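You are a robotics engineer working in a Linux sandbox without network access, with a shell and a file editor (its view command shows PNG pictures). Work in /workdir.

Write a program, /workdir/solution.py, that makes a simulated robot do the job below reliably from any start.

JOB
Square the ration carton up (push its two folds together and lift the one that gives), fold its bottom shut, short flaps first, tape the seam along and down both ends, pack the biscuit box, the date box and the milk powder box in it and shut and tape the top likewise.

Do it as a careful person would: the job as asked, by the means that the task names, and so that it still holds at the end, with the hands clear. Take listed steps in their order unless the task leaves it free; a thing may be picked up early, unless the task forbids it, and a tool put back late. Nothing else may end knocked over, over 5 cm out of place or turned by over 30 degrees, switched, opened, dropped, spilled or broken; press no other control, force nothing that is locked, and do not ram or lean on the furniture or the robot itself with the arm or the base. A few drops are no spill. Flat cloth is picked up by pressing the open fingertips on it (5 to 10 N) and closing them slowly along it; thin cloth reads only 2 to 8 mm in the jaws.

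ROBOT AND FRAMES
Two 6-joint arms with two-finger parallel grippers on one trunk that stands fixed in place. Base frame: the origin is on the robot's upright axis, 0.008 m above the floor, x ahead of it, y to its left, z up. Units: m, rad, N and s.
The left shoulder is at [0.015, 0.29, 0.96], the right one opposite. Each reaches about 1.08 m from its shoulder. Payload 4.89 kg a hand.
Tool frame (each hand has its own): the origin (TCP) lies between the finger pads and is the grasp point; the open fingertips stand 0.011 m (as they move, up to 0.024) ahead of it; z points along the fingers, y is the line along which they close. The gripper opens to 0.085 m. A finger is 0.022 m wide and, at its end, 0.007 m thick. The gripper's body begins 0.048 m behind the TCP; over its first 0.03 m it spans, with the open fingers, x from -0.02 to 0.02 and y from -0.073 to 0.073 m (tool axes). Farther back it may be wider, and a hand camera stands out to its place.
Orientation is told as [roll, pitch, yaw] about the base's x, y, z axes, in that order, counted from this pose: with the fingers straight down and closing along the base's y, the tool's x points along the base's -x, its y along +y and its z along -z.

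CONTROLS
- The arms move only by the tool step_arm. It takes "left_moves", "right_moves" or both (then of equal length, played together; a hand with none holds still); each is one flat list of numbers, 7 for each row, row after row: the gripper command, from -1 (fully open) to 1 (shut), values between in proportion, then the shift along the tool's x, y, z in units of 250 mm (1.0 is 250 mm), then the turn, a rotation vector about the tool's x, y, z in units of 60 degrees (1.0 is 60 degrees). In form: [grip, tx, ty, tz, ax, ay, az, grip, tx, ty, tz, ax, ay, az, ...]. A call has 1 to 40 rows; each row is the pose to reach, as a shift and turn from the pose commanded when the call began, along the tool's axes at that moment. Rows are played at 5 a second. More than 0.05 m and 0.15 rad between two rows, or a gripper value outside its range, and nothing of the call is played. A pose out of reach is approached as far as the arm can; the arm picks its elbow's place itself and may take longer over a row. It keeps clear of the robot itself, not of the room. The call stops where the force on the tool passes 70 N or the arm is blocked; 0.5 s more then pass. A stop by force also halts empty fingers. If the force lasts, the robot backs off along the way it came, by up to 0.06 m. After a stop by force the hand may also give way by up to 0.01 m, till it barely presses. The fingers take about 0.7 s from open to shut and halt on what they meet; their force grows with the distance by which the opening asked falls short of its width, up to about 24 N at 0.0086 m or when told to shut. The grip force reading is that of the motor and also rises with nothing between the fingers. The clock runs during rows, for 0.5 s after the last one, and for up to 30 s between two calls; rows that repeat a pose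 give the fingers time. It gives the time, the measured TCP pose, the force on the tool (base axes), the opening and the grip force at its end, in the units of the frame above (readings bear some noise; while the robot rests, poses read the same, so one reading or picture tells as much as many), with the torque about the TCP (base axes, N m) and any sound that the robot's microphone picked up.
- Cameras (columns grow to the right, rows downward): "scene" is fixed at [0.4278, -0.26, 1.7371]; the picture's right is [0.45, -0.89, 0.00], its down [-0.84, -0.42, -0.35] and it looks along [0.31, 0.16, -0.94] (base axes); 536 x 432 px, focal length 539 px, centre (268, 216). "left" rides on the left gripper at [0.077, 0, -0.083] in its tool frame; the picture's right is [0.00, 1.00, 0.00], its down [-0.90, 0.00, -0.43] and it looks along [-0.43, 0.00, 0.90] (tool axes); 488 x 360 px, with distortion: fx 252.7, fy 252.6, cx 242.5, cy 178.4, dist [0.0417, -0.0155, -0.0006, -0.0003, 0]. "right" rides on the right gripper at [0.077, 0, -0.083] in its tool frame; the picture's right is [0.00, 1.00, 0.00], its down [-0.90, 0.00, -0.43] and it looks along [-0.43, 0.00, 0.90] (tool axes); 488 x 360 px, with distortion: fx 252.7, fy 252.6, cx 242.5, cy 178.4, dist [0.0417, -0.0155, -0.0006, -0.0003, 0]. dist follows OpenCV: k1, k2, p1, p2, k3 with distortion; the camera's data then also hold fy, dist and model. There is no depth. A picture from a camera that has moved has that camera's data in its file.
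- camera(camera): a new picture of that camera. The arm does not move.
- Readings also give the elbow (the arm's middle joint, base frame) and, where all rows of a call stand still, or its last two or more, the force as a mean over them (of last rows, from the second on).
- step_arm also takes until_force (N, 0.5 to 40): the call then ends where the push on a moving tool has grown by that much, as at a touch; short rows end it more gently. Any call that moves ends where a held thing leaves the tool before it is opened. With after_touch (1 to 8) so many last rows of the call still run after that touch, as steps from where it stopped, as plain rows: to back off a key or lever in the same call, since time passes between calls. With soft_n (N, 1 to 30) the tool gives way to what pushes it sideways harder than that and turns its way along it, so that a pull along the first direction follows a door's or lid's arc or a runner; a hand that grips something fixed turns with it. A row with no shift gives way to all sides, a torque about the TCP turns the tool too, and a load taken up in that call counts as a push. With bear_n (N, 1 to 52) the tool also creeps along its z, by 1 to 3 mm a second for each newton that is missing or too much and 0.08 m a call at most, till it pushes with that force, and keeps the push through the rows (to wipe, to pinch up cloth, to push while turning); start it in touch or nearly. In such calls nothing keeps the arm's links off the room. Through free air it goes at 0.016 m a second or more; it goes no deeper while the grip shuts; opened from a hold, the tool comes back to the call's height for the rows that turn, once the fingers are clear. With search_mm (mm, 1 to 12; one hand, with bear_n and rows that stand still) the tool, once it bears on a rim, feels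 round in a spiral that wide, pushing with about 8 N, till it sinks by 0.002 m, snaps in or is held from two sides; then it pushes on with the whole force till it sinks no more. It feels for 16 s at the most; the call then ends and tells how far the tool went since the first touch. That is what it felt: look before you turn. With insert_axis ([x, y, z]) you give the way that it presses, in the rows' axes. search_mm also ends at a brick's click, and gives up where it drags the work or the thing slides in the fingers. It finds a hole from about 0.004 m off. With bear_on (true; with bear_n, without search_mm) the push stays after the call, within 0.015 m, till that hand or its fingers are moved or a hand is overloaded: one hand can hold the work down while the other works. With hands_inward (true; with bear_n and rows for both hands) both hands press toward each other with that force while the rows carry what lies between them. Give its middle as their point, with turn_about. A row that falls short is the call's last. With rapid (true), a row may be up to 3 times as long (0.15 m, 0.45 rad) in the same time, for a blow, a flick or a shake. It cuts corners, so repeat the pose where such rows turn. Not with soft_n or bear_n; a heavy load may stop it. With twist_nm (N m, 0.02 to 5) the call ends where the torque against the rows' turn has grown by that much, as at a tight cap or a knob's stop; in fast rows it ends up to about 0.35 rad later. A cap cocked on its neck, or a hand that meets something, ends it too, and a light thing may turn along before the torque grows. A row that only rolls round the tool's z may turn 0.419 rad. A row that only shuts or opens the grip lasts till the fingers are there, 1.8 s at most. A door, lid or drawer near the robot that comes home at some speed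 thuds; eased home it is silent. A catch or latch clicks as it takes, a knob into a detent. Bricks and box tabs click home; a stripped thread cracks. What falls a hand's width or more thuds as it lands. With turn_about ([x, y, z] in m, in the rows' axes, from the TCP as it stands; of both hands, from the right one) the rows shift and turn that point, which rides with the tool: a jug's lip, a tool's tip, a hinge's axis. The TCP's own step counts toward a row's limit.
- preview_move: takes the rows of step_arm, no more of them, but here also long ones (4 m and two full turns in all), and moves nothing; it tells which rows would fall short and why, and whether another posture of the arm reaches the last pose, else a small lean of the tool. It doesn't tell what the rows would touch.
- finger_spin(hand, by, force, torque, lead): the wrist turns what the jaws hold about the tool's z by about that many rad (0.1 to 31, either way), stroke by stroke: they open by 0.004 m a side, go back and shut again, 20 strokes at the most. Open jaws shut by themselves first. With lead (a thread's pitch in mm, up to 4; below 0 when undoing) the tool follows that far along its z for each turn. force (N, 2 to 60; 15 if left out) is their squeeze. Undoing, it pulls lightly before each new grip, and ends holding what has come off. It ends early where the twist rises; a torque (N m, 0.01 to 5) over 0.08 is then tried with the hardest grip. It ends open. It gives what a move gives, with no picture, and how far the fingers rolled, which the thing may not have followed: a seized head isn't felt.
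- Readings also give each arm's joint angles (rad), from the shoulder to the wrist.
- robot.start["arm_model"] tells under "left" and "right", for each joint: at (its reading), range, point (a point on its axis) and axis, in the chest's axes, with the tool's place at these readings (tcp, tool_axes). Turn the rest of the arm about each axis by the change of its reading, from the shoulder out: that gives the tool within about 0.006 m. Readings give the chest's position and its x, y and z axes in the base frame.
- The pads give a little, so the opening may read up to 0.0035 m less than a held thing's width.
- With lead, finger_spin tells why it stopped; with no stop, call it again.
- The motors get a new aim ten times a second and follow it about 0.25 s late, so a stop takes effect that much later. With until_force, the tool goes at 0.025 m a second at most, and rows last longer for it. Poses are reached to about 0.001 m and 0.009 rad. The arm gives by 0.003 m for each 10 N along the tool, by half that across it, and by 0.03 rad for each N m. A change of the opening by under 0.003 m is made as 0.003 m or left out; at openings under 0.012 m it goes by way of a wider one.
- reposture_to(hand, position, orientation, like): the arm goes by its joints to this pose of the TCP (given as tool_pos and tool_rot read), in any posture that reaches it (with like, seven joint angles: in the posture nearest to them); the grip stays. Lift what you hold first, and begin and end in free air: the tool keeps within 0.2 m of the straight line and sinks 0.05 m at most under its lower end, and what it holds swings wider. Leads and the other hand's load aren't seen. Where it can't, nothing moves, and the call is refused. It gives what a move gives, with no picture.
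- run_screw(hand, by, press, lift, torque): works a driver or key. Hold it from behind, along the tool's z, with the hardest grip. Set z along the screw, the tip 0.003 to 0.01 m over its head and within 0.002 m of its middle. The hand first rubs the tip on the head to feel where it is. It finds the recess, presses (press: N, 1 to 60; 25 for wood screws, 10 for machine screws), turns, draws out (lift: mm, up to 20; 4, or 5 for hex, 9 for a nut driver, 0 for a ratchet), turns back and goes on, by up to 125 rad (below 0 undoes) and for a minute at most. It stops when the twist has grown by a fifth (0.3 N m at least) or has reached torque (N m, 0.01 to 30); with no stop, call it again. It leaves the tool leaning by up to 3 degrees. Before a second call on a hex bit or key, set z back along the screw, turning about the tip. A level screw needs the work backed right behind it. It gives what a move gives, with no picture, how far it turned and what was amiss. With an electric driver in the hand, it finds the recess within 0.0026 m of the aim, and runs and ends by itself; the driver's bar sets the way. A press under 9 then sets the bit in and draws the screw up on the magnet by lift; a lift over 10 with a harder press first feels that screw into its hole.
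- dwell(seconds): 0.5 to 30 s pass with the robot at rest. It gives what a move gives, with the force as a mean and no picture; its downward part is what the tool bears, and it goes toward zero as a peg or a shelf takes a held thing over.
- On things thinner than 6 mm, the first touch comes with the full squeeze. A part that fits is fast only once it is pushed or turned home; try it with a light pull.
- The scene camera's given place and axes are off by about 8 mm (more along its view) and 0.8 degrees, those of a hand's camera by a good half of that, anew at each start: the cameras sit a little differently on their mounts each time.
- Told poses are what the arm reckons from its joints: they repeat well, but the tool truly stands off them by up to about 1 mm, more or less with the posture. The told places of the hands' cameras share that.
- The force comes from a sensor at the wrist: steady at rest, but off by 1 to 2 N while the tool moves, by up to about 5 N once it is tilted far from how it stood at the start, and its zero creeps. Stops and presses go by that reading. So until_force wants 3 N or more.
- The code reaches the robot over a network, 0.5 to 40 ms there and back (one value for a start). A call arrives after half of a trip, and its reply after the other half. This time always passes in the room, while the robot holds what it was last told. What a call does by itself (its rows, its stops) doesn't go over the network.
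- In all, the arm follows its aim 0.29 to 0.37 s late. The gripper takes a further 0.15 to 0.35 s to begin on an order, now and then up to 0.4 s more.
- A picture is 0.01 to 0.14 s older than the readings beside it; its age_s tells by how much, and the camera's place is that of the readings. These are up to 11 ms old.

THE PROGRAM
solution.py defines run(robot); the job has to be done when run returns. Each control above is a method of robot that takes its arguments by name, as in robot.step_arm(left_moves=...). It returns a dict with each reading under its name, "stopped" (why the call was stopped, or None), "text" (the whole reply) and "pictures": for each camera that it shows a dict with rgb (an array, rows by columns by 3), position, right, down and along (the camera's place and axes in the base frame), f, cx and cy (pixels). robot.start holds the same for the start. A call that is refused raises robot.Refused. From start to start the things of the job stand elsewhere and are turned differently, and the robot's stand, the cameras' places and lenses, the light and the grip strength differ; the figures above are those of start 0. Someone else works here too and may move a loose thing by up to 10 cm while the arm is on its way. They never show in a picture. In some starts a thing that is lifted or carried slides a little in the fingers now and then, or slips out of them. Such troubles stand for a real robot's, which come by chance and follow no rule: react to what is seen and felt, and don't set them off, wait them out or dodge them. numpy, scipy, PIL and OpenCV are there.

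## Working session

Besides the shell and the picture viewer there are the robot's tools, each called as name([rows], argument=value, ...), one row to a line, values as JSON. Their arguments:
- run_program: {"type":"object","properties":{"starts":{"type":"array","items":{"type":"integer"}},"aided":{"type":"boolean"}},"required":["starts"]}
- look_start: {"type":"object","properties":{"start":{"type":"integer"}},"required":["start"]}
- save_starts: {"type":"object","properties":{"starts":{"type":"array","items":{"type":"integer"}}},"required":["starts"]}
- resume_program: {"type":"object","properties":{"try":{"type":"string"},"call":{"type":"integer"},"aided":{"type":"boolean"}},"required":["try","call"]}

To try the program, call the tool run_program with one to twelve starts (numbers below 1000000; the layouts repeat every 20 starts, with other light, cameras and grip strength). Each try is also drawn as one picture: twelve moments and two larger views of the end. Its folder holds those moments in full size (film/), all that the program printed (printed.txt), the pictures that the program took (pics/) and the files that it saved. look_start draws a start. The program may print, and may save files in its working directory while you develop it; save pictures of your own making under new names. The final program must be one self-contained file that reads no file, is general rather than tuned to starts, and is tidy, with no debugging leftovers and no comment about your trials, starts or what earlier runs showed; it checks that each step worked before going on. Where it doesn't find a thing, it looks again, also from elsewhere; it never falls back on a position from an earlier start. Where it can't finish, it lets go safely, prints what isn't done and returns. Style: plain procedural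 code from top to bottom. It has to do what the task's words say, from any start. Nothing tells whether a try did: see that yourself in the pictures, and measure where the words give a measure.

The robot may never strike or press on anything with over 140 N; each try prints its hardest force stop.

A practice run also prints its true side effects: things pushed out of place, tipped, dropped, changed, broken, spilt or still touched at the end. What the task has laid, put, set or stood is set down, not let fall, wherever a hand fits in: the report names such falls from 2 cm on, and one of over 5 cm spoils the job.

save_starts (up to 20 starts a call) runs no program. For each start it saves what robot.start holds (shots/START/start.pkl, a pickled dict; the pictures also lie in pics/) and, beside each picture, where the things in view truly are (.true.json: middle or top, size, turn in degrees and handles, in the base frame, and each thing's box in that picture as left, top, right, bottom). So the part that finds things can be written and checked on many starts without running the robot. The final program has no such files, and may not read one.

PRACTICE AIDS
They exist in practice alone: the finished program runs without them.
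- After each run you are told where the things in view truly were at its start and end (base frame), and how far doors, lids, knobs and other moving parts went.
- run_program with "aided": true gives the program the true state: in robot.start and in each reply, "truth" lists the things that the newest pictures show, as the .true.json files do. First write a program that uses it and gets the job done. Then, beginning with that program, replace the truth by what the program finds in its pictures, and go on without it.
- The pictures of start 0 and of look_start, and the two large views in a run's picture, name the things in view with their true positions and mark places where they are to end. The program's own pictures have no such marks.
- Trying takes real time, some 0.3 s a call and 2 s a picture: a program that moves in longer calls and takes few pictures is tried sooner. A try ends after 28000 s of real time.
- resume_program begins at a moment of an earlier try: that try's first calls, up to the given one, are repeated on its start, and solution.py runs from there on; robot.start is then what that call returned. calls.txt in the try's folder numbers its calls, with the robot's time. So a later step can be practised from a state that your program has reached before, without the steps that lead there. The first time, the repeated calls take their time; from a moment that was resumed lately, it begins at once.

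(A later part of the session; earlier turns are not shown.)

View /workdir/v/a.png

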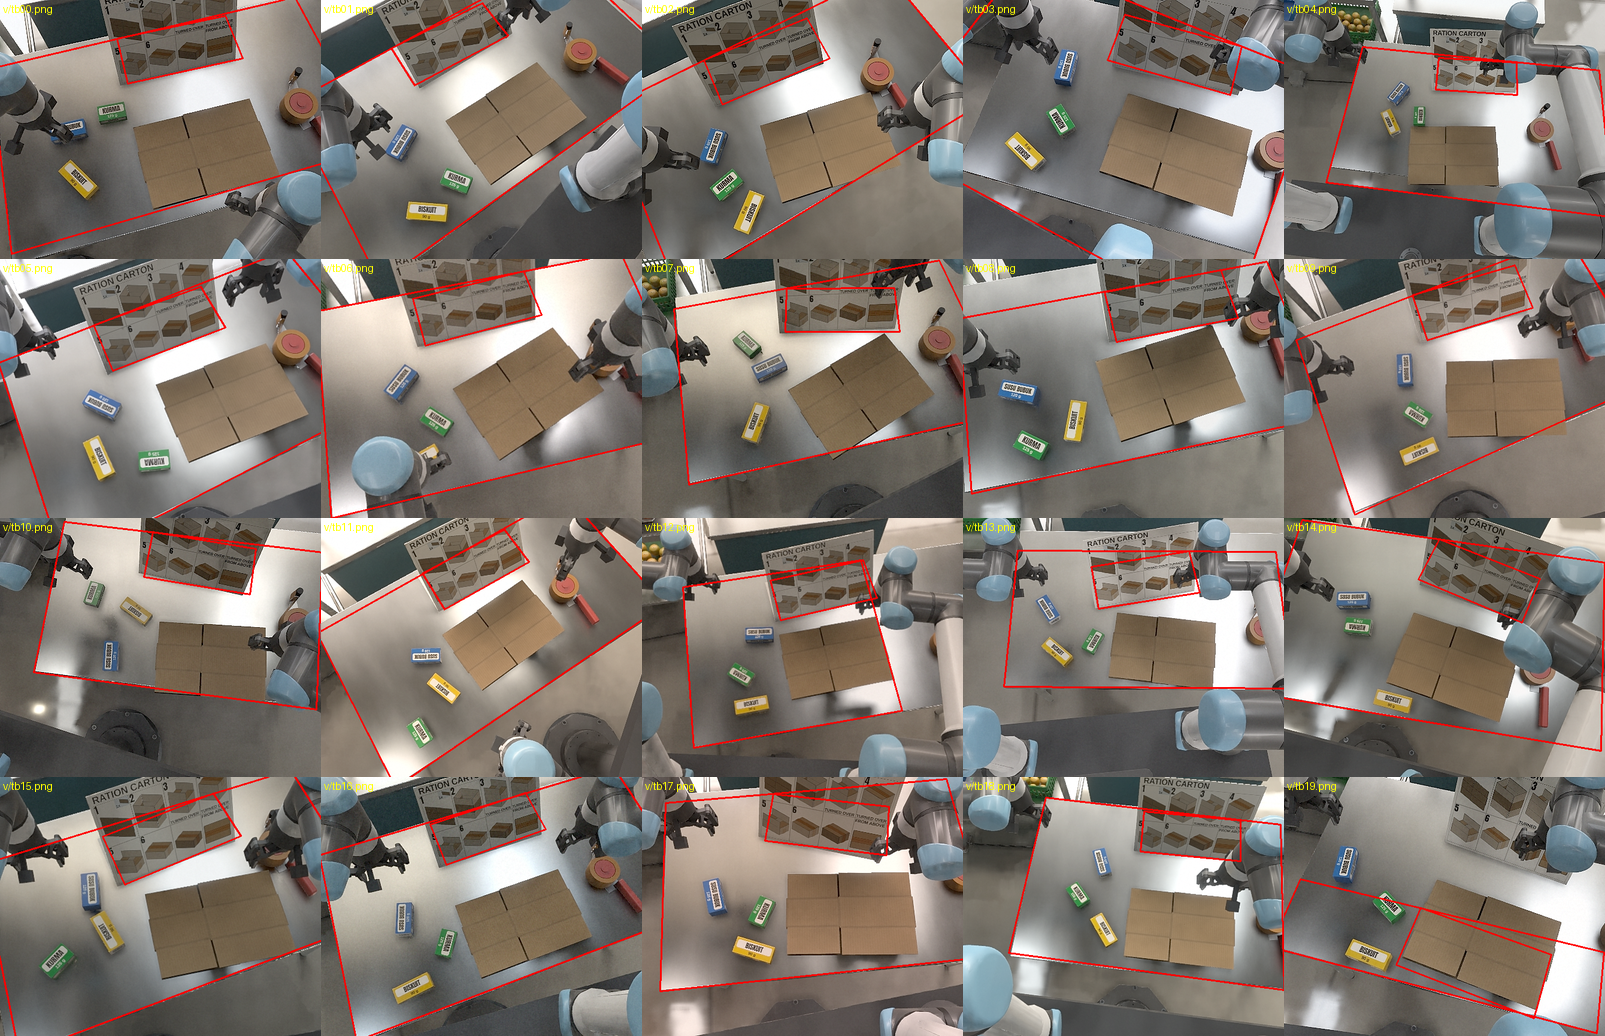

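```bash
cd /workdir && ls && cat p1.py
```

```text
e1.py
e10.py
e11.py
e12.py
e13.py
e14.py
e2.py
e3.py
e4.py
e5.py
e6.py
e7.py
e8.py
e9.py
last.sh
lib0.py
log.txt
mont.py
ortho.py
p1.py
pics
runs
shots
sl.sh
solution.py
start0
t1.py
t10.py
t11.py
t2.py
t3.py
t4.py
t5.py
t6.py
t7.py
t8.py
t9.py
v
"""Square the ration carton up, shut and tape its bottom, pack three boxes, shut and tape its top.

A pose is a pair (TCP position, matrix of the tool's axes). A thing on the table is a block:
a dict of its foot's middle 'at', the level direction 'axis' of its length, and its 'size'.
"""
import itertools
import re

import cv2
import numpy as np
from scipy.spatial.transform import Rotation

UP = np.array([0.0, 0.0, 1.0])
SIDE = {'left': -1.0, 'right': 1.0}
JOINT_RANGE = np.array([[-2.967, 2.967], [-1.658, 1.954], [0.2, 2.862], [-1.151, 4.764], [0.2, 2.94], [-3.054, 3.054]])
CAMERA_ON_TOOL = np.array([0.077, 0.0, -0.083])
ROUGH_TABLE_HEIGHT = 0.74

# The carton: half lengths between its walls, and its outline in each way that it stands.
HALF_LENGTH, HALF_WIDTH, HALF_BOARD = 0.122, 0.087, 0.002
FLAT = (0.414, 0.272, 0.008)
TUBE = (0.248, 0.268, 0.177)
BOTTOM_OPEN = (0.248, 0.178, 0.271)
BOTTOM_SHUT = (0.248, 0.178, 0.189)
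ON_END = (0.186, 0.178, 0.247)
TOP_OPEN = (0.248, 0.178, 0.187)
TOP_SHUT = (0.248, 0.178, 0.106)
BOXES = {'biscuit box': (0.12, 0.05, 0.036), 'milk powder box': (0.11, 0.052, 0.04), 'date box': (0.09, 0.054, 0.032)}

# The tape gun's axes: toward its roller, toward its roll, along the roll's axle. Places count from the roller.
GUN_SIZE = (0.307, 0.125, 0.058)
GUN_MIDDLE = np.array([-0.1415, 0.0505, -0.029])
GUN_HUB = np.array([-0.1065, 0.0595, 0.025])
GUN_HANDLE = np.array([-0.232, 0.033, 0.016])
GUN_GRIP = np.array([-0.192, 0.033, 0.003])
GUN_UPRIGHT, GUN_LEANING = -5, 55

S = {}
THINGS = {}


# ---------------------------------------------------------------- geometry

def unit(v):
    return np.asarray(v, float) / np.linalg.norm(v)


def level(v):
    return unit([v[0], v[1], 0.0])


def turn(axis, degrees):
    return Rotation.from_rotvec(unit(axis) * np.radians(degrees)).as_matrix()


def heading(degrees):
    return np.array([np.cos(np.radians(degrees)), np.sin(np.radians(degrees)), 0.0])


def leftward(v):
    return np.array([-v[1], v[0], 0.0])


def angle_from(a, b):
    return np.degrees(np.arctan2(leftward(a) @ b, a @ b))


def lean(toward, degrees):
    """Straight down, leant toward a level direction."""
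    return -UP * np.cos(np.radians(degrees)) + level(toward) * np.sin(np.radians(degrees))


def frame(z, y):
    z = unit(z)
    y = unit(y - z * (y @ z))
    return np.column_stack([np.cross(y, z), y, z])


def placed(point, axes, local):
    """The pose that puts this point of the tool at a point of the room."""
    return point - axes @ np.array(local, float), axes


def shifted(pose, by):
    return pose[0] + by, pose[1]


def resting(point, axes, normal, opening=0.0):
    """The pose with the fingertips just touching a plane, their middle over the point."""
    n = np.abs(axes.T @ normal)
    return placed(point + normal * (0.011 * n[0] + (opening / 2 + 0.007) * n[1]), axes, [0, 0, 0.024])


def block(at, axis, size):
    return {'at': np.array([at[0], at[1], S['table']]), 'axis': axis, 'size': size}


def block_axes(thing):
    return np.column_stack([thing['axis'], leftward(thing['axis']), UP])


def footprint(thing):
    grid = np.array(list(itertools.product(np.linspace(-0.5, 0.5, 9), np.linspace(-0.5, 0.5, 7), [0])))
    return thing['at'] + (grid * thing['size']) @ block_axes(thing).T


def distance(points, thing):
    """How far points lie outside a block; below zero inside it."""
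    local = (points - thing['at']) @ block_axes(thing)
    length, width, height = thing['size']
    beyond = np.stack([abs(local[..., 0]) - length / 2, abs(local[..., 1]) - width / 2, local[..., 2] - height], -1)
    return np.linalg.norm(np.maximum(beyond, 0), axis=-1) + np.minimum(beyond.max(-1), 0)


def leaflet_distance(points):
    """The same for the leaflet, whose face leans back from its foot."""
    leaflet = THINGS['leaflet']
    local = (points - leaflet['at']) @ block_axes(leaflet)
    return np.maximum(distance(points, leaflet), 0.5 * local[..., 2] - 0.866 * (local[..., 1] + leaflet['size'][1] / 2))


GUN_TO_TOOL = frame(lean(heading(0), 48), heading(-90))


# ---------------------------------------------------------------- the arms' reach and bulk

def shoulder(hand):
    return np.array([0.06, -0.42 * SIDE[hand], 0.96])


def joints(hand, pose):
    """The joint angles for a pose in the arm's usual posture, or None."""
    side, z = SIDE[hand], pose[1][:, 2]
    wrist = pose[0] - 0.242 * z - shoulder(hand)
    radius = np.hypot(wrist[0], wrist[1])
    if radius < 0.16:
        return None
    swing = np.arctan2(wrist[1], wrist[0]) - side * np.arcsin(0.134 / radius)
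    ahead = heading(np.degrees(swing))
    link = unit(np.cross(z, leftward(ahead)))
    out, up = (wrist - 0.1 * link) @ ahead, wrist[2] - 0.1 * link[2]
    cosine = (out ** 2 + up ** 2 - 0.425 ** 2 - 0.392 ** 2) / (2 * 0.425 * 0.392)
    if abs(cosine) > 1:
        return None
    elbow = np.arccos(cosine)
    lift = np.arctan2(out, up) - np.arctan2(0.392 * np.sin(elbow), 0.425 + 0.392 * cosine)
    bend = (lift + elbow + np.arctan2(link[2], link @ ahead) + 1.33) % (2 * np.pi) - 1.33
    tilt = np.arccos(np.clip(side * z @ leftward(ahead), -1, 1))
    roll = side * np.arctan2(np.cross(-link, pose[1][:, 0]) @ z, -link @ pose[1][:, 0])
    return np.array([side * swing, lift, elbow, bend, tilt, roll])


def balls(a, b, radius, count):
    return np.column_stack([np.linspace(a, b, count), np.full(count, radius)])


def arm_balls(hand, pose, load=None):
    """The arm, and the fingers or their load if named, as rows of x, y, z, radius; None out of reach."""
    q = joints(hand, pose)
    if q is None or (q < JOINT_RANGE[:, 0] + 0.06).any() or (q > JOINT_RANGE[:, 1] - 0.06).any():
        return None
    p, (x, y, z) = pose[0], pose[1].T
    ahead = heading(np.degrees(SIDE[hand] * q[0]))
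    aside = SIDE[hand] * leftward(ahead)
    elbow = shoulder(hand) + 0.425 * (np.sin(q[1]) * ahead + np.cos(q[1]) * UP)
    forearm = elbow + 0.392 * (np.sin(q[1] + q[2]) * ahead + np.cos(q[1] + q[2]) * UP)
    camera = p + pose[1] @ CAMERA_ON_TOOL
    parts = [balls(shoulder(hand) + 0.138 * aside, elbow + 0.138 * aside, 0.055, 8), balls(elbow, forearm, 0.042, 9),
             balls(forearm - 0.013 * aside, forearm + 0.134 * aside, 0.046, 4),
             balls(p - 0.262 * z, p - 0.11 * z, 0.046, 5),
             balls(p - 0.055 * z - 0.05 * y, p - 0.055 * z + 0.05 * y, 0.022, 4), balls(camera, camera, 0.02, 1)]
    if load:
        parts.append(balls(p + 0.005 * z - 0.04 * y, p + 0.005 * z + 0.04 * y, 0.015, 4))
    if load in BOXES:
        parts.append(balls(p - 0.04 * x, p + 0.04 * x, 0.035, 3))
    if load == 'tape gun':
        places = p + (np.array([[0, 0, 0], [-0.28, 0.033, 0], GUN_HUB * [1, 1, 0]]) - GUN_GRIP) @ GUN_TO_TOOL @ pose[1].T
        parts += [balls(places[0], places[1], 0.028, 8), balls(places[2], places[2], 0.062, 1)]
    return np.vstack(parts)


def balls_apart(a, b):
    return (np.linalg.norm(a[:, None, :3] - b[None, :, :3], axis=2) - a[:, None, 3] - b[None, :, 3]).min()


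def room(hand, pose, load=None, others=(), other_arm=None):
    """The arm's least distance from the table, the robot's stand and mast, the leaflet and the others given."""
    arm = arm_balls(hand, pose, load)
    if arm is None:
        return -1.0
    points = arm[:, :3]
    gaps = [points[:, 2] - S['table'], np.maximum(points[:, 0] - 0.18, points[:, 2] - 0.8),
            np.hypot(points[:, 0] + 0.13, points[:, 1]) - 0.08, leaflet_distance(points)]
    least = (np.min(gaps + [distance(points, thing) for thing in others], axis=0) - arm[:, 3]).min()
    return least if other_arm is None else min(least, balls_apart(arm, other_arm))


# ---------------------------------------------------------------- moving

def require(condition, trouble):
    if not condition:
        raise RuntimeError(trouble)


def measured(hand):
    reply = S['reply']
    axes = Rotation.from_euler('xyz', reply[hand + '_tool_rot']).as_matrix() @ np.diag([-1.0, 1.0, -1.0])
    return np.array(reply[hand + '_tool_pos']), axes


def felt():
    return {hand: np.array(S['reply'][hand + '_wrist_force']) for hand in SIDE}


def rows(hand, poses):
    start, axes = S[hand]
    numbers = []
    for position, orientation in poses:
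        numbers += [1 - 2 * S['opening'][hand] / 0.085, *(axes.T @ (position - start) / 0.25),
                    *(Rotation.from_matrix(axes.T @ orientation).as_rotvec() / np.radians(60))]
    return [float(number) for number in numbers]


def play(paths, until_force=None):
    """Move each hand through its list of poses. Tells whether a touch ended the move."""
    options = {'until_force': until_force} if until_force else {}
    done = 0
    while done < len(next(iter(paths.values()))):
        part = {hand: poses[done:done + 40] for hand, poses in paths.items()}
        reply = S['reply'] = S['robot'].step_arm(**{hand + '_moves': rows(hand, part[hand]) for hand in part}, **options)
        S['heard'] += re.findall(r'\w+', ' '.join(re.findall(r'heard: (.*)', reply['text'])))
        stop = reply['stopped']
        for hand in SIDE:
            if stop or hand + ' hand out of reach' in reply['text']:
                S[hand] = measured(hand)
            elif hand in part:
                S[hand] = part[hand][-1]
        if not stop:
            require(all(np.linalg.norm(S[h][0] - part[h][-1][0]) < 0.01 for h in part), 'a pose was out of reach')
            done += 40
        elif 'left the tool' in stop:
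            done += max(int(re.search(r'row (\d+)', stop).group(1)) - 2, 0)
        else:
            require(until_force and 'limit' not in stop and 'blocked' not in stop, stop)
            return True
        for hand, load in S['load'].items():
            if load and not holding(hand):
                S['load'][hand] = None
                raise RuntimeError('the %s slipped out of the fingers' % load)
    return False


def holding(hand):
    width, force = S['reply'][hand + '_grip_width'], S['reply'][hand + '_gripper_force']
    return force > 2 if S['opening'][hand] > 0 else width > 0.0015


def move(goals, step=0.04, until_force=None):
    """Move each hand straight to its pose, by at most this step a row."""
    turns = {hand: Rotation.from_matrix(S[hand][1].T @ goal[1]).as_rotvec() for hand, goal in goals.items()}
    count = 1 + int(max(max(np.linalg.norm(goals[h][0] - S[h][0]) / step, np.linalg.norm(turns[h]) / 0.13) for h in goals))
    return play({h: [(S[h][0] + (goals[h][0] - S[h][0]) * t, S[h][1] @ Rotation.from_rotvec(turns[h] * t).as_matrix())
                     for t in np.arange(1, count + 1) / count] for h in goals}, until_force)


def nudge(shifts, step=0.04, until_force=None):
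    return move({hand: shifted(S[hand], by) for hand, by in shifts.items()}, step, until_force)


def grip(openings):
    S['opening'].update(openings)
    play({hand: [S[hand]] for hand in openings})


def touch_down(hand, depth, force=4):
    return nudge({hand: -depth * UP}, 0.002, force)


def press(ways, force, free, reach=0.025):
    """Creep the hands along their ways till they push with this force over their reading in free air."""
    gone = 0.0
    for _ in range(25):
        missing = force - np.mean([(free[hand] - felt()[hand]) @ way for hand, way in ways.items()])
        if abs(missing) < 0.6 + 0.06 * force:
            return
        step = np.clip(missing * 0.0003, -0.004, 0.004)
        gone += step
        require(abs(gone) < reach, 'a hand did not find the surface that it was to press on')
        nudge({hand: way * step for hand, way in ways.items()})


def leg(hand, start, goal):
    """Poses on a straight line, with the last joint rolling evenly within its range."""
    ends = joints(hand, start), joints(hand, goal)
    if ends[0] is None or ends[1] is None:
        return None
    pivot = np.cross(start[1][:, 2], goal[1][:, 2]) + 1e-9
    tilt = np.arctan2(np.linalg.norm(pivot), start[1][:, 2] @ goal[1][:, 2])
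    spin = tilt + abs(ends[1][5] - ends[0][5]) + abs(ends[1][0] - ends[0][0])
    count = 1 + int(max(np.linalg.norm(goal[0] - start[0]) / 0.035, spin / 0.11))
    poses = [start]
    for t in np.arange(1, count + 1) / count:
        position, axes = start[0] + (goal[0] - start[0]) * t, turn(pivot, np.degrees(tilt) * t) @ start[1]
        q = joints(hand, (position, axes))
        if q is None:
            return None
        axes = axes @ turn(UP, np.degrees(SIDE[hand] * (ends[0][5] + (ends[1][5] - ends[0][5]) * t - q[5])))
        if Rotation.from_matrix(poses[-1][1].T @ axes).magnitude() > 0.148:
            return None
        poses.append((position, axes))
    return poses[1:]


def home(hand):
    return np.array([0.42, -0.05 - 0.5 * SIDE[hand], 1.2]), frame(-UP, heading(90))


def go(hand, goal):
    """Travel through free air, by the first of some routes that keeps clear of everything."""
    start, other = S[hand], 'left' if hand == 'right' else 'right'
    around = (S['load'][hand] or 'fingers', [THINGS[n] for n in THINGS if n not in ('leaflet', *S['load'].values())],
              arm_balls(other, S[other], S['load'][other] or 'fingers'))
    wanted = min(0.03, room(hand, start, *around), room(hand, goal, *around)) - 0.004
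    routes = [[]]
    for height in S['table'] + np.array([0.16, 0.26, 0.36, 0.46, 0.56]):
        a, b = (shifted(pose, max(height - pose[0][2], 0.01) * UP) for pose in (start, goal))
        routes += [[a], [b], [a, b]]
    routes += [route[:1] + [home(hand)] + route[1:] for route in routes]
    best, best_room = None, min(wanted, 0.0) - 0.004
    for route in routes:
        legs = [leg(hand, a, b) for a, b in zip([start] + route, route + [goal])]
        if all(legs):
            path = sum(legs, [])
            least = min(room(hand, pose, *around) for pose in path)
            if least > best_room:
                best, best_room = path, least
            if least >= wanted:
                break
    require(best, 'no clear way for the %s hand' % hand)
    play({hand: best + [goal]})
    if np.linalg.norm(measured(hand)[0] - goal[0]) > 0.0015:
        S[hand] = measured(hand)[0], goal[1]
        move({hand: goal})


def go_home(*hands):
    for hand in hands:
        if np.linalg.norm(S[hand][0] - home(hand)[0]) > 0.01:
            go(hand, home(hand))


# ---------------------------------------------------------------- seeing

def picture(camera):
    """A new picture, with its brightness and its tint (log red over green, green over blue) freed of the cast."""
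    pic = dict(S['robot'].camera(camera=camera)['pictures'][camera])
    if camera in S['mount']:
        pic['position'] = pic['position'] + measured(camera)[1] @ S['mount'][camera]
    logs = np.log(cv2.GaussianBlur(pic['rgb'].astype(np.float32), (0, 0), 0.8) + 8)
    tint = logs[..., :2] - logs[..., 1:]
    if camera not in S['cast']:
        lit = tint[(pic['rgb'].max(2) > 50) & (pic['rgb'].max(2) < 245)]
        S['cast'][camera] = np.zeros(2)
        for spread in (0.25, 0.12, 0.08):
            S['cast'][camera] = np.median(lit[np.linalg.norm(lit - S['cast'][camera], axis=1) < spread], axis=0)
    pic['tint'], pic['light'] = tint - S['cast'][camera], logs[..., 0].copy()
    return pic


def project(pic, points):
    d = points - pic['position']
    depth = np.maximum(d @ pic['along'], 1e-3)
    x, y = d @ pic['right'] / depth, d @ pic['down'] / depth
    if 'dist' in pic:
        k1, k2, p1, p2, k3 = pic['dist']
        r2 = np.minimum(x * x + y * y, 2.5)
        radial = 1 + r2 * (k1 + r2 * (k2 + r2 * k3))
        x, y = x * radial + 2 * p1 * x * y + p2 * (r2 + 2 * x * x), y * radial + p1 * (r2 + 2 * y * y) + 2 * p2 * x * y
    return pic['f'] * x + pic['cx'], pic.get('fy', pic['f']) * y + pic['cy']


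def sample(pic, image, points):
    """The image's values where a two-way array of points shows in the picture; zero outside it."""
    u, v = (np.clip(w, -9, 9999).astype(np.float32) for w in project(pic, points))
    return cv2.remap(image.astype(np.float32), u, v, cv2.INTER_LINEAR)


def plane(middle, axis, half, cell):
    """A level grid of points; its columns run along the axis."""
    marks = np.arange(-int(half / cell), int(half / cell) + 1) * cell
    return middle + marks[None, :, None] * axis + marks[:, None, None] * leftward(axis)


def colour(pic, name):
    """Where the picture has a thing's colour, from 0 to 1. A box's white label counts as the box."""
    a, b = pic['tint'][..., 0], pic['tint'][..., 1]
    if name == 'carton':
        return np.clip((a + b - 0.16) / 0.2, 0, 1) * ((b < 2.8 * a) & (b > 0.6 * a))
    if name == 'tape gun':
        return (a > 0.25) & (b < 0.45 * a)
    mask = {'biscuit box': (b > 0.42) & (b > 3 * abs(a)), 'date box': (a < -0.15) & (b > 0.1),
            'milk powder box': (a < -0.12) & (b < -0.2) & (b < 0.45 * a - 0.1)}[name].astype(np.uint8)
    mask = cv2.morphologyEx(mask, cv2.MORPH_CLOSE, np.ones((5, 5), np.uint8))
    for contour in cv2.findContours(mask, cv2.RETR_EXTERNAL, cv2.CHAIN_APPROX_SIMPLE)[0]:
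        cv2.fillConvexPoly(mask, cv2.convexHull(contour), 1)
    return mask


def fit_outline(pic, mask, guess, reach, spread, foot=0.0):
    """The block near the guess whose outline fits the mask best, with a 'fit' from 0 to 1.

    A place belongs to the block's footprint if the mask covers it both at the foot's and at the top's height.
    """
    length, width, height = guess['size']
    coarse = min(width / 10, 0.008)
    best = guess
    for cell, within, angles in ((coarse, reach, np.arange(-spread, spread + 1, 5)),
                                 (coarse / 5, 2 * coarse, np.arange(-4, 4.1, 0.5) if spread else [0])):
        around, best = best, {'fit': -np.inf}
        for angle in angles:
            axis = turn(UP, angle) @ around['axis']
            points = plane(block(around['at'], axis, None)['at'], axis, within + length / 2 + 4 * coarse, cell)
            cover = np.minimum(sample(pic, mask, points + foot * UP), sample(pic, mask, points + height * UP))
            cover = cv2.GaussianBlur(cover, (0, 0), 0.4 * coarse / cell)
            shapes = [tuple(int((side + 3 * ring * coarse) / cell) | 1 for side in (length, width)) for ring in (-1, 0, 1)]
            sums = [cv2.boxFilter(cover, -1, shape, normalize=False, borderType=cv2.BORDER_CONSTANT) for shape in shapes]
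            areas = np.prod(shapes, axis=1)
            fit = (sums[1] - sums[0]) / (areas[1] - areas[0]) - (sums[2] - sums[1]) / (areas[2] - areas[1])
            fit[np.linalg.norm((points - around['at'])[..., :2], axis=-1) > within] = -1
            peak = np.unravel_index(fit.argmax(), fit.shape)
            if fit[peak] > best['fit']:
                best = dict(block(points[peak], axis, guess['size']), fit=fit[peak])
    return best


def see_hub(pic, near, reach):
    disc = block(near, heading(0), (0.066, 0.066, 0.054))
    return fit_outline(pic, colour(pic, 'tape gun'), disc, reach, 0, foot=0.054)


def see_gun(pic, near, reach):
    """The gun, from the red hub of its roll and its red handle."""
    hub = see_hub(pic, near, reach)
    mask = colour(pic, 'tape gun')
    angles = np.arange(0, 360, 0.5)
    grid = GUN_HANDLE - GUN_HUB + list(itertools.product(np.linspace(-0.04, 0.05, 10), np.linspace(-0.014, 0.014, 9), [0]))
    cover = sample(pic, mask, np.array([hub['at'] + 0.054 * UP + grid @ turn(UP, a).T for a in angles])).mean(1)
    weights = np.maximum(cover - 0.5 * cover.max(), 1e-9) * (np.cos(np.radians(angles - angles[cover.argmax()])) > 0.9)
    gun = block(hub['at'], unit(weights @ [heading(a) for a in angles]), GUN_SIZE)
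    gun['at'] += block_axes(gun) @ ((GUN_MIDDLE - GUN_HUB) * [1, 1, 0])
    return dict(gun, fit=min(hub['fit'] + 0.1, cover.max()))


def see(pic, name, guess, reach):
    """The thing as this picture shows it within reach of the guess, or None."""
    if name == 'tape gun':
        found = see_gun(pic, guess['at'], reach + 0.04)
    elif name == 'carton':
        found = fit_outline(pic, colour(pic, name), guess, reach, 40 if guess['size'] == ON_END else 85)
    else:
        length, width, height = BOXES[name]
        flat, on_side = (fit_outline(pic, colour(pic, name), dict(guess, size=size), reach, 90)
                         for size in ((length, width, height), (length, height, width)))
        found = on_side if on_side['fit'] > flat['fit'] + 0.1 else flat
    return found if found['fit'] > 0.3 else None


def see_leaflet(pics, carton):
    """The leaflet, from its two rows of four brown drawings on blank paper."""
    drawings = list(itertools.product([-0.153, -0.051, 0.051, 0.153], [0.22, 0.63]))
    paper = list(itertools.product([-0.153, -0.051, 0.051, 0.153], [0.03, 0.43])) + \
        list(itertools.product([-0.25, 0.25], [0.22, 0.63]))
    masks = [cv2.GaussianBlur(np.clip(pic['tint'].min(2) / 0.15, 0, 1), (0, 0), 3) for pic in pics]
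    feet = plane(carton['at'] + 0.25 * heading(0), heading(0), 0.45, 0.008)
    best = {'fit': 0}
    for angle in np.arange(-145, -34, 2):
        axis = heading(angle)
        slope = 0.15 * leftward(axis) + 0.265 * UP
        brown, blank = ([np.max([sample(p, m, feet + x * axis + v * slope) for p, m in zip(pics, masks)], axis=0)
                         for x, v in spots] for spots in (drawings, paper))
        fit = (np.mean(brown, axis=0) - np.mean(blank, axis=0)) * (distance(feet, carton) > 0)
        peak = np.unravel_index(fit.argmax(), fit.shape)
        if fit[peak] > best['fit']:
            best = dict(block(feet[peak] + 0.0965 * leftward(axis), axis, (0.42, 0.193, 0.265)), fit=fit[peak])
    return best if best['fit'] > 0.3 else None


def edge_lengths(pic, points):
    """For each row of a grid on the table, over how many cells a straight edge runs along it and is in view."""
    light = sample(pic, pic['light'], points)
    shown = cv2.erode(sample(pic, np.ones_like(pic['light']), points), np.ones((5, 5))) > 0.99
    across, along = (cv2.blur(cv2.Sobel(light, -1, *order), (9, 1)) / 8 for order in ((0, 1), (1, 0)))
    sharp = abs(across) > 1.6 * cv2.blur(abs(across), (1, 11)) + 0.004
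    edge = cv2.dilate((sharp & (abs(across) > 3 * abs(along))).astype(np.uint8), np.ones((2, 1)))
    return (edge * shown).sum(1), shown.sum(1)


def see_table(pics):
    """The table's top as a block: out from the things on it to the first long edge, or as far as it is in view."""
    cell, half = 0.004, 0.9
    leaflet = THINGS['leaflet']
    middle = (THINGS['carton']['at'] + leaflet['at']) / 2
    places = np.array([thing['at'] for thing in THINGS.values()]) - middle

    def edge(out, width):
        first = (places @ out).max() + 0.02
        marks = np.arange(first, half, cell)
        points = middle + marks[:, None, None] * out + np.arange(-width, width, cell)[None, :, None] * leftward(out)
        lengths = np.array([edge_lengths(pic, points) for pic in pics])
        share = (lengths[:, 0] / np.maximum(lengths[:, 1], 0.3 / cell)).max(0)
        ends = (share > max(0.55, 0.8 * share.max())) | (lengths[:, 1].max(0) < 0.15 / cell) | (marks == marks[-1])
        return share.max(), marks[ends.argmax()]

    turns = [turn(UP, angle) @ leaflet['axis'] for angle in np.arange(-16, 16.1, 0.4)]
    right = max(turns, key=lambda axis: edge(-leftward(axis), 0.45)[0] + edge(leftward(axis), 0.6)[0])
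    back = leftward(right)
    to_right, to_left, to_back, to_front = (edge(*way)[1] for way in ((right, 0.25), (-right, 0.25), (back, 0.6), (-back, 0.45)))
    to_back = min(to_back, (footprint(leaflet) @ back).max() - middle @ back)
    centre = middle + right * (to_right - to_left) / 2 + back * (to_back - to_front) / 2
    return block(centre, right, (to_right + to_left, to_back + to_front, 1.0))


def calibrate(hand):
    """Find how the hand's camera sits on its mount, from where the open finger pads stand out dark in its picture."""
    pic, (position, axes) = picture(hand), measured(hand)
    rim = [([0.011, y, 0.0105], [1, 0, 0.7]) for y in np.linspace(0.0435, 0.048, 6)]
    rim += [([x, 0.0425, 0.0105], [0, -1, 0]) for x in np.linspace(-0.009, 0.009, 6)]
    rim += [([-0.011, 0.0425, z], [-0.5, -1, 0]) for z in np.linspace(-0.02, 0.008, 8)]
    outside, inside = (position + np.array([(point + sign * 0.0008 * unit(normal)) * [1, side, 1]
                                            for point, normal in rim for side in (-1, 1)]) @ axes.T for sign in (1, -1))
    offset = np.zeros(3)
    for marks in (np.arange(-14, 15) * 0.0012, np.arange(-8, 9) * 0.0003):
        tries = offset + list(itertools.product(marks, repeat=3))
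        shifts = (tries @ axes.T)[:, None]
        contrast = sample(pic, pic['light'], outside - shifts) - sample(pic, pic['light'], inside - shifts)
        score = np.tanh(contrast / 0.6).mean(1)
        offset = tries[score.argmax()]
    require(score.max() > 0.3, 'the %s camera does not show its fingers clearly' % hand)
    S['mount'][hand] = S['mount'].get(hand, 0) + offset
```

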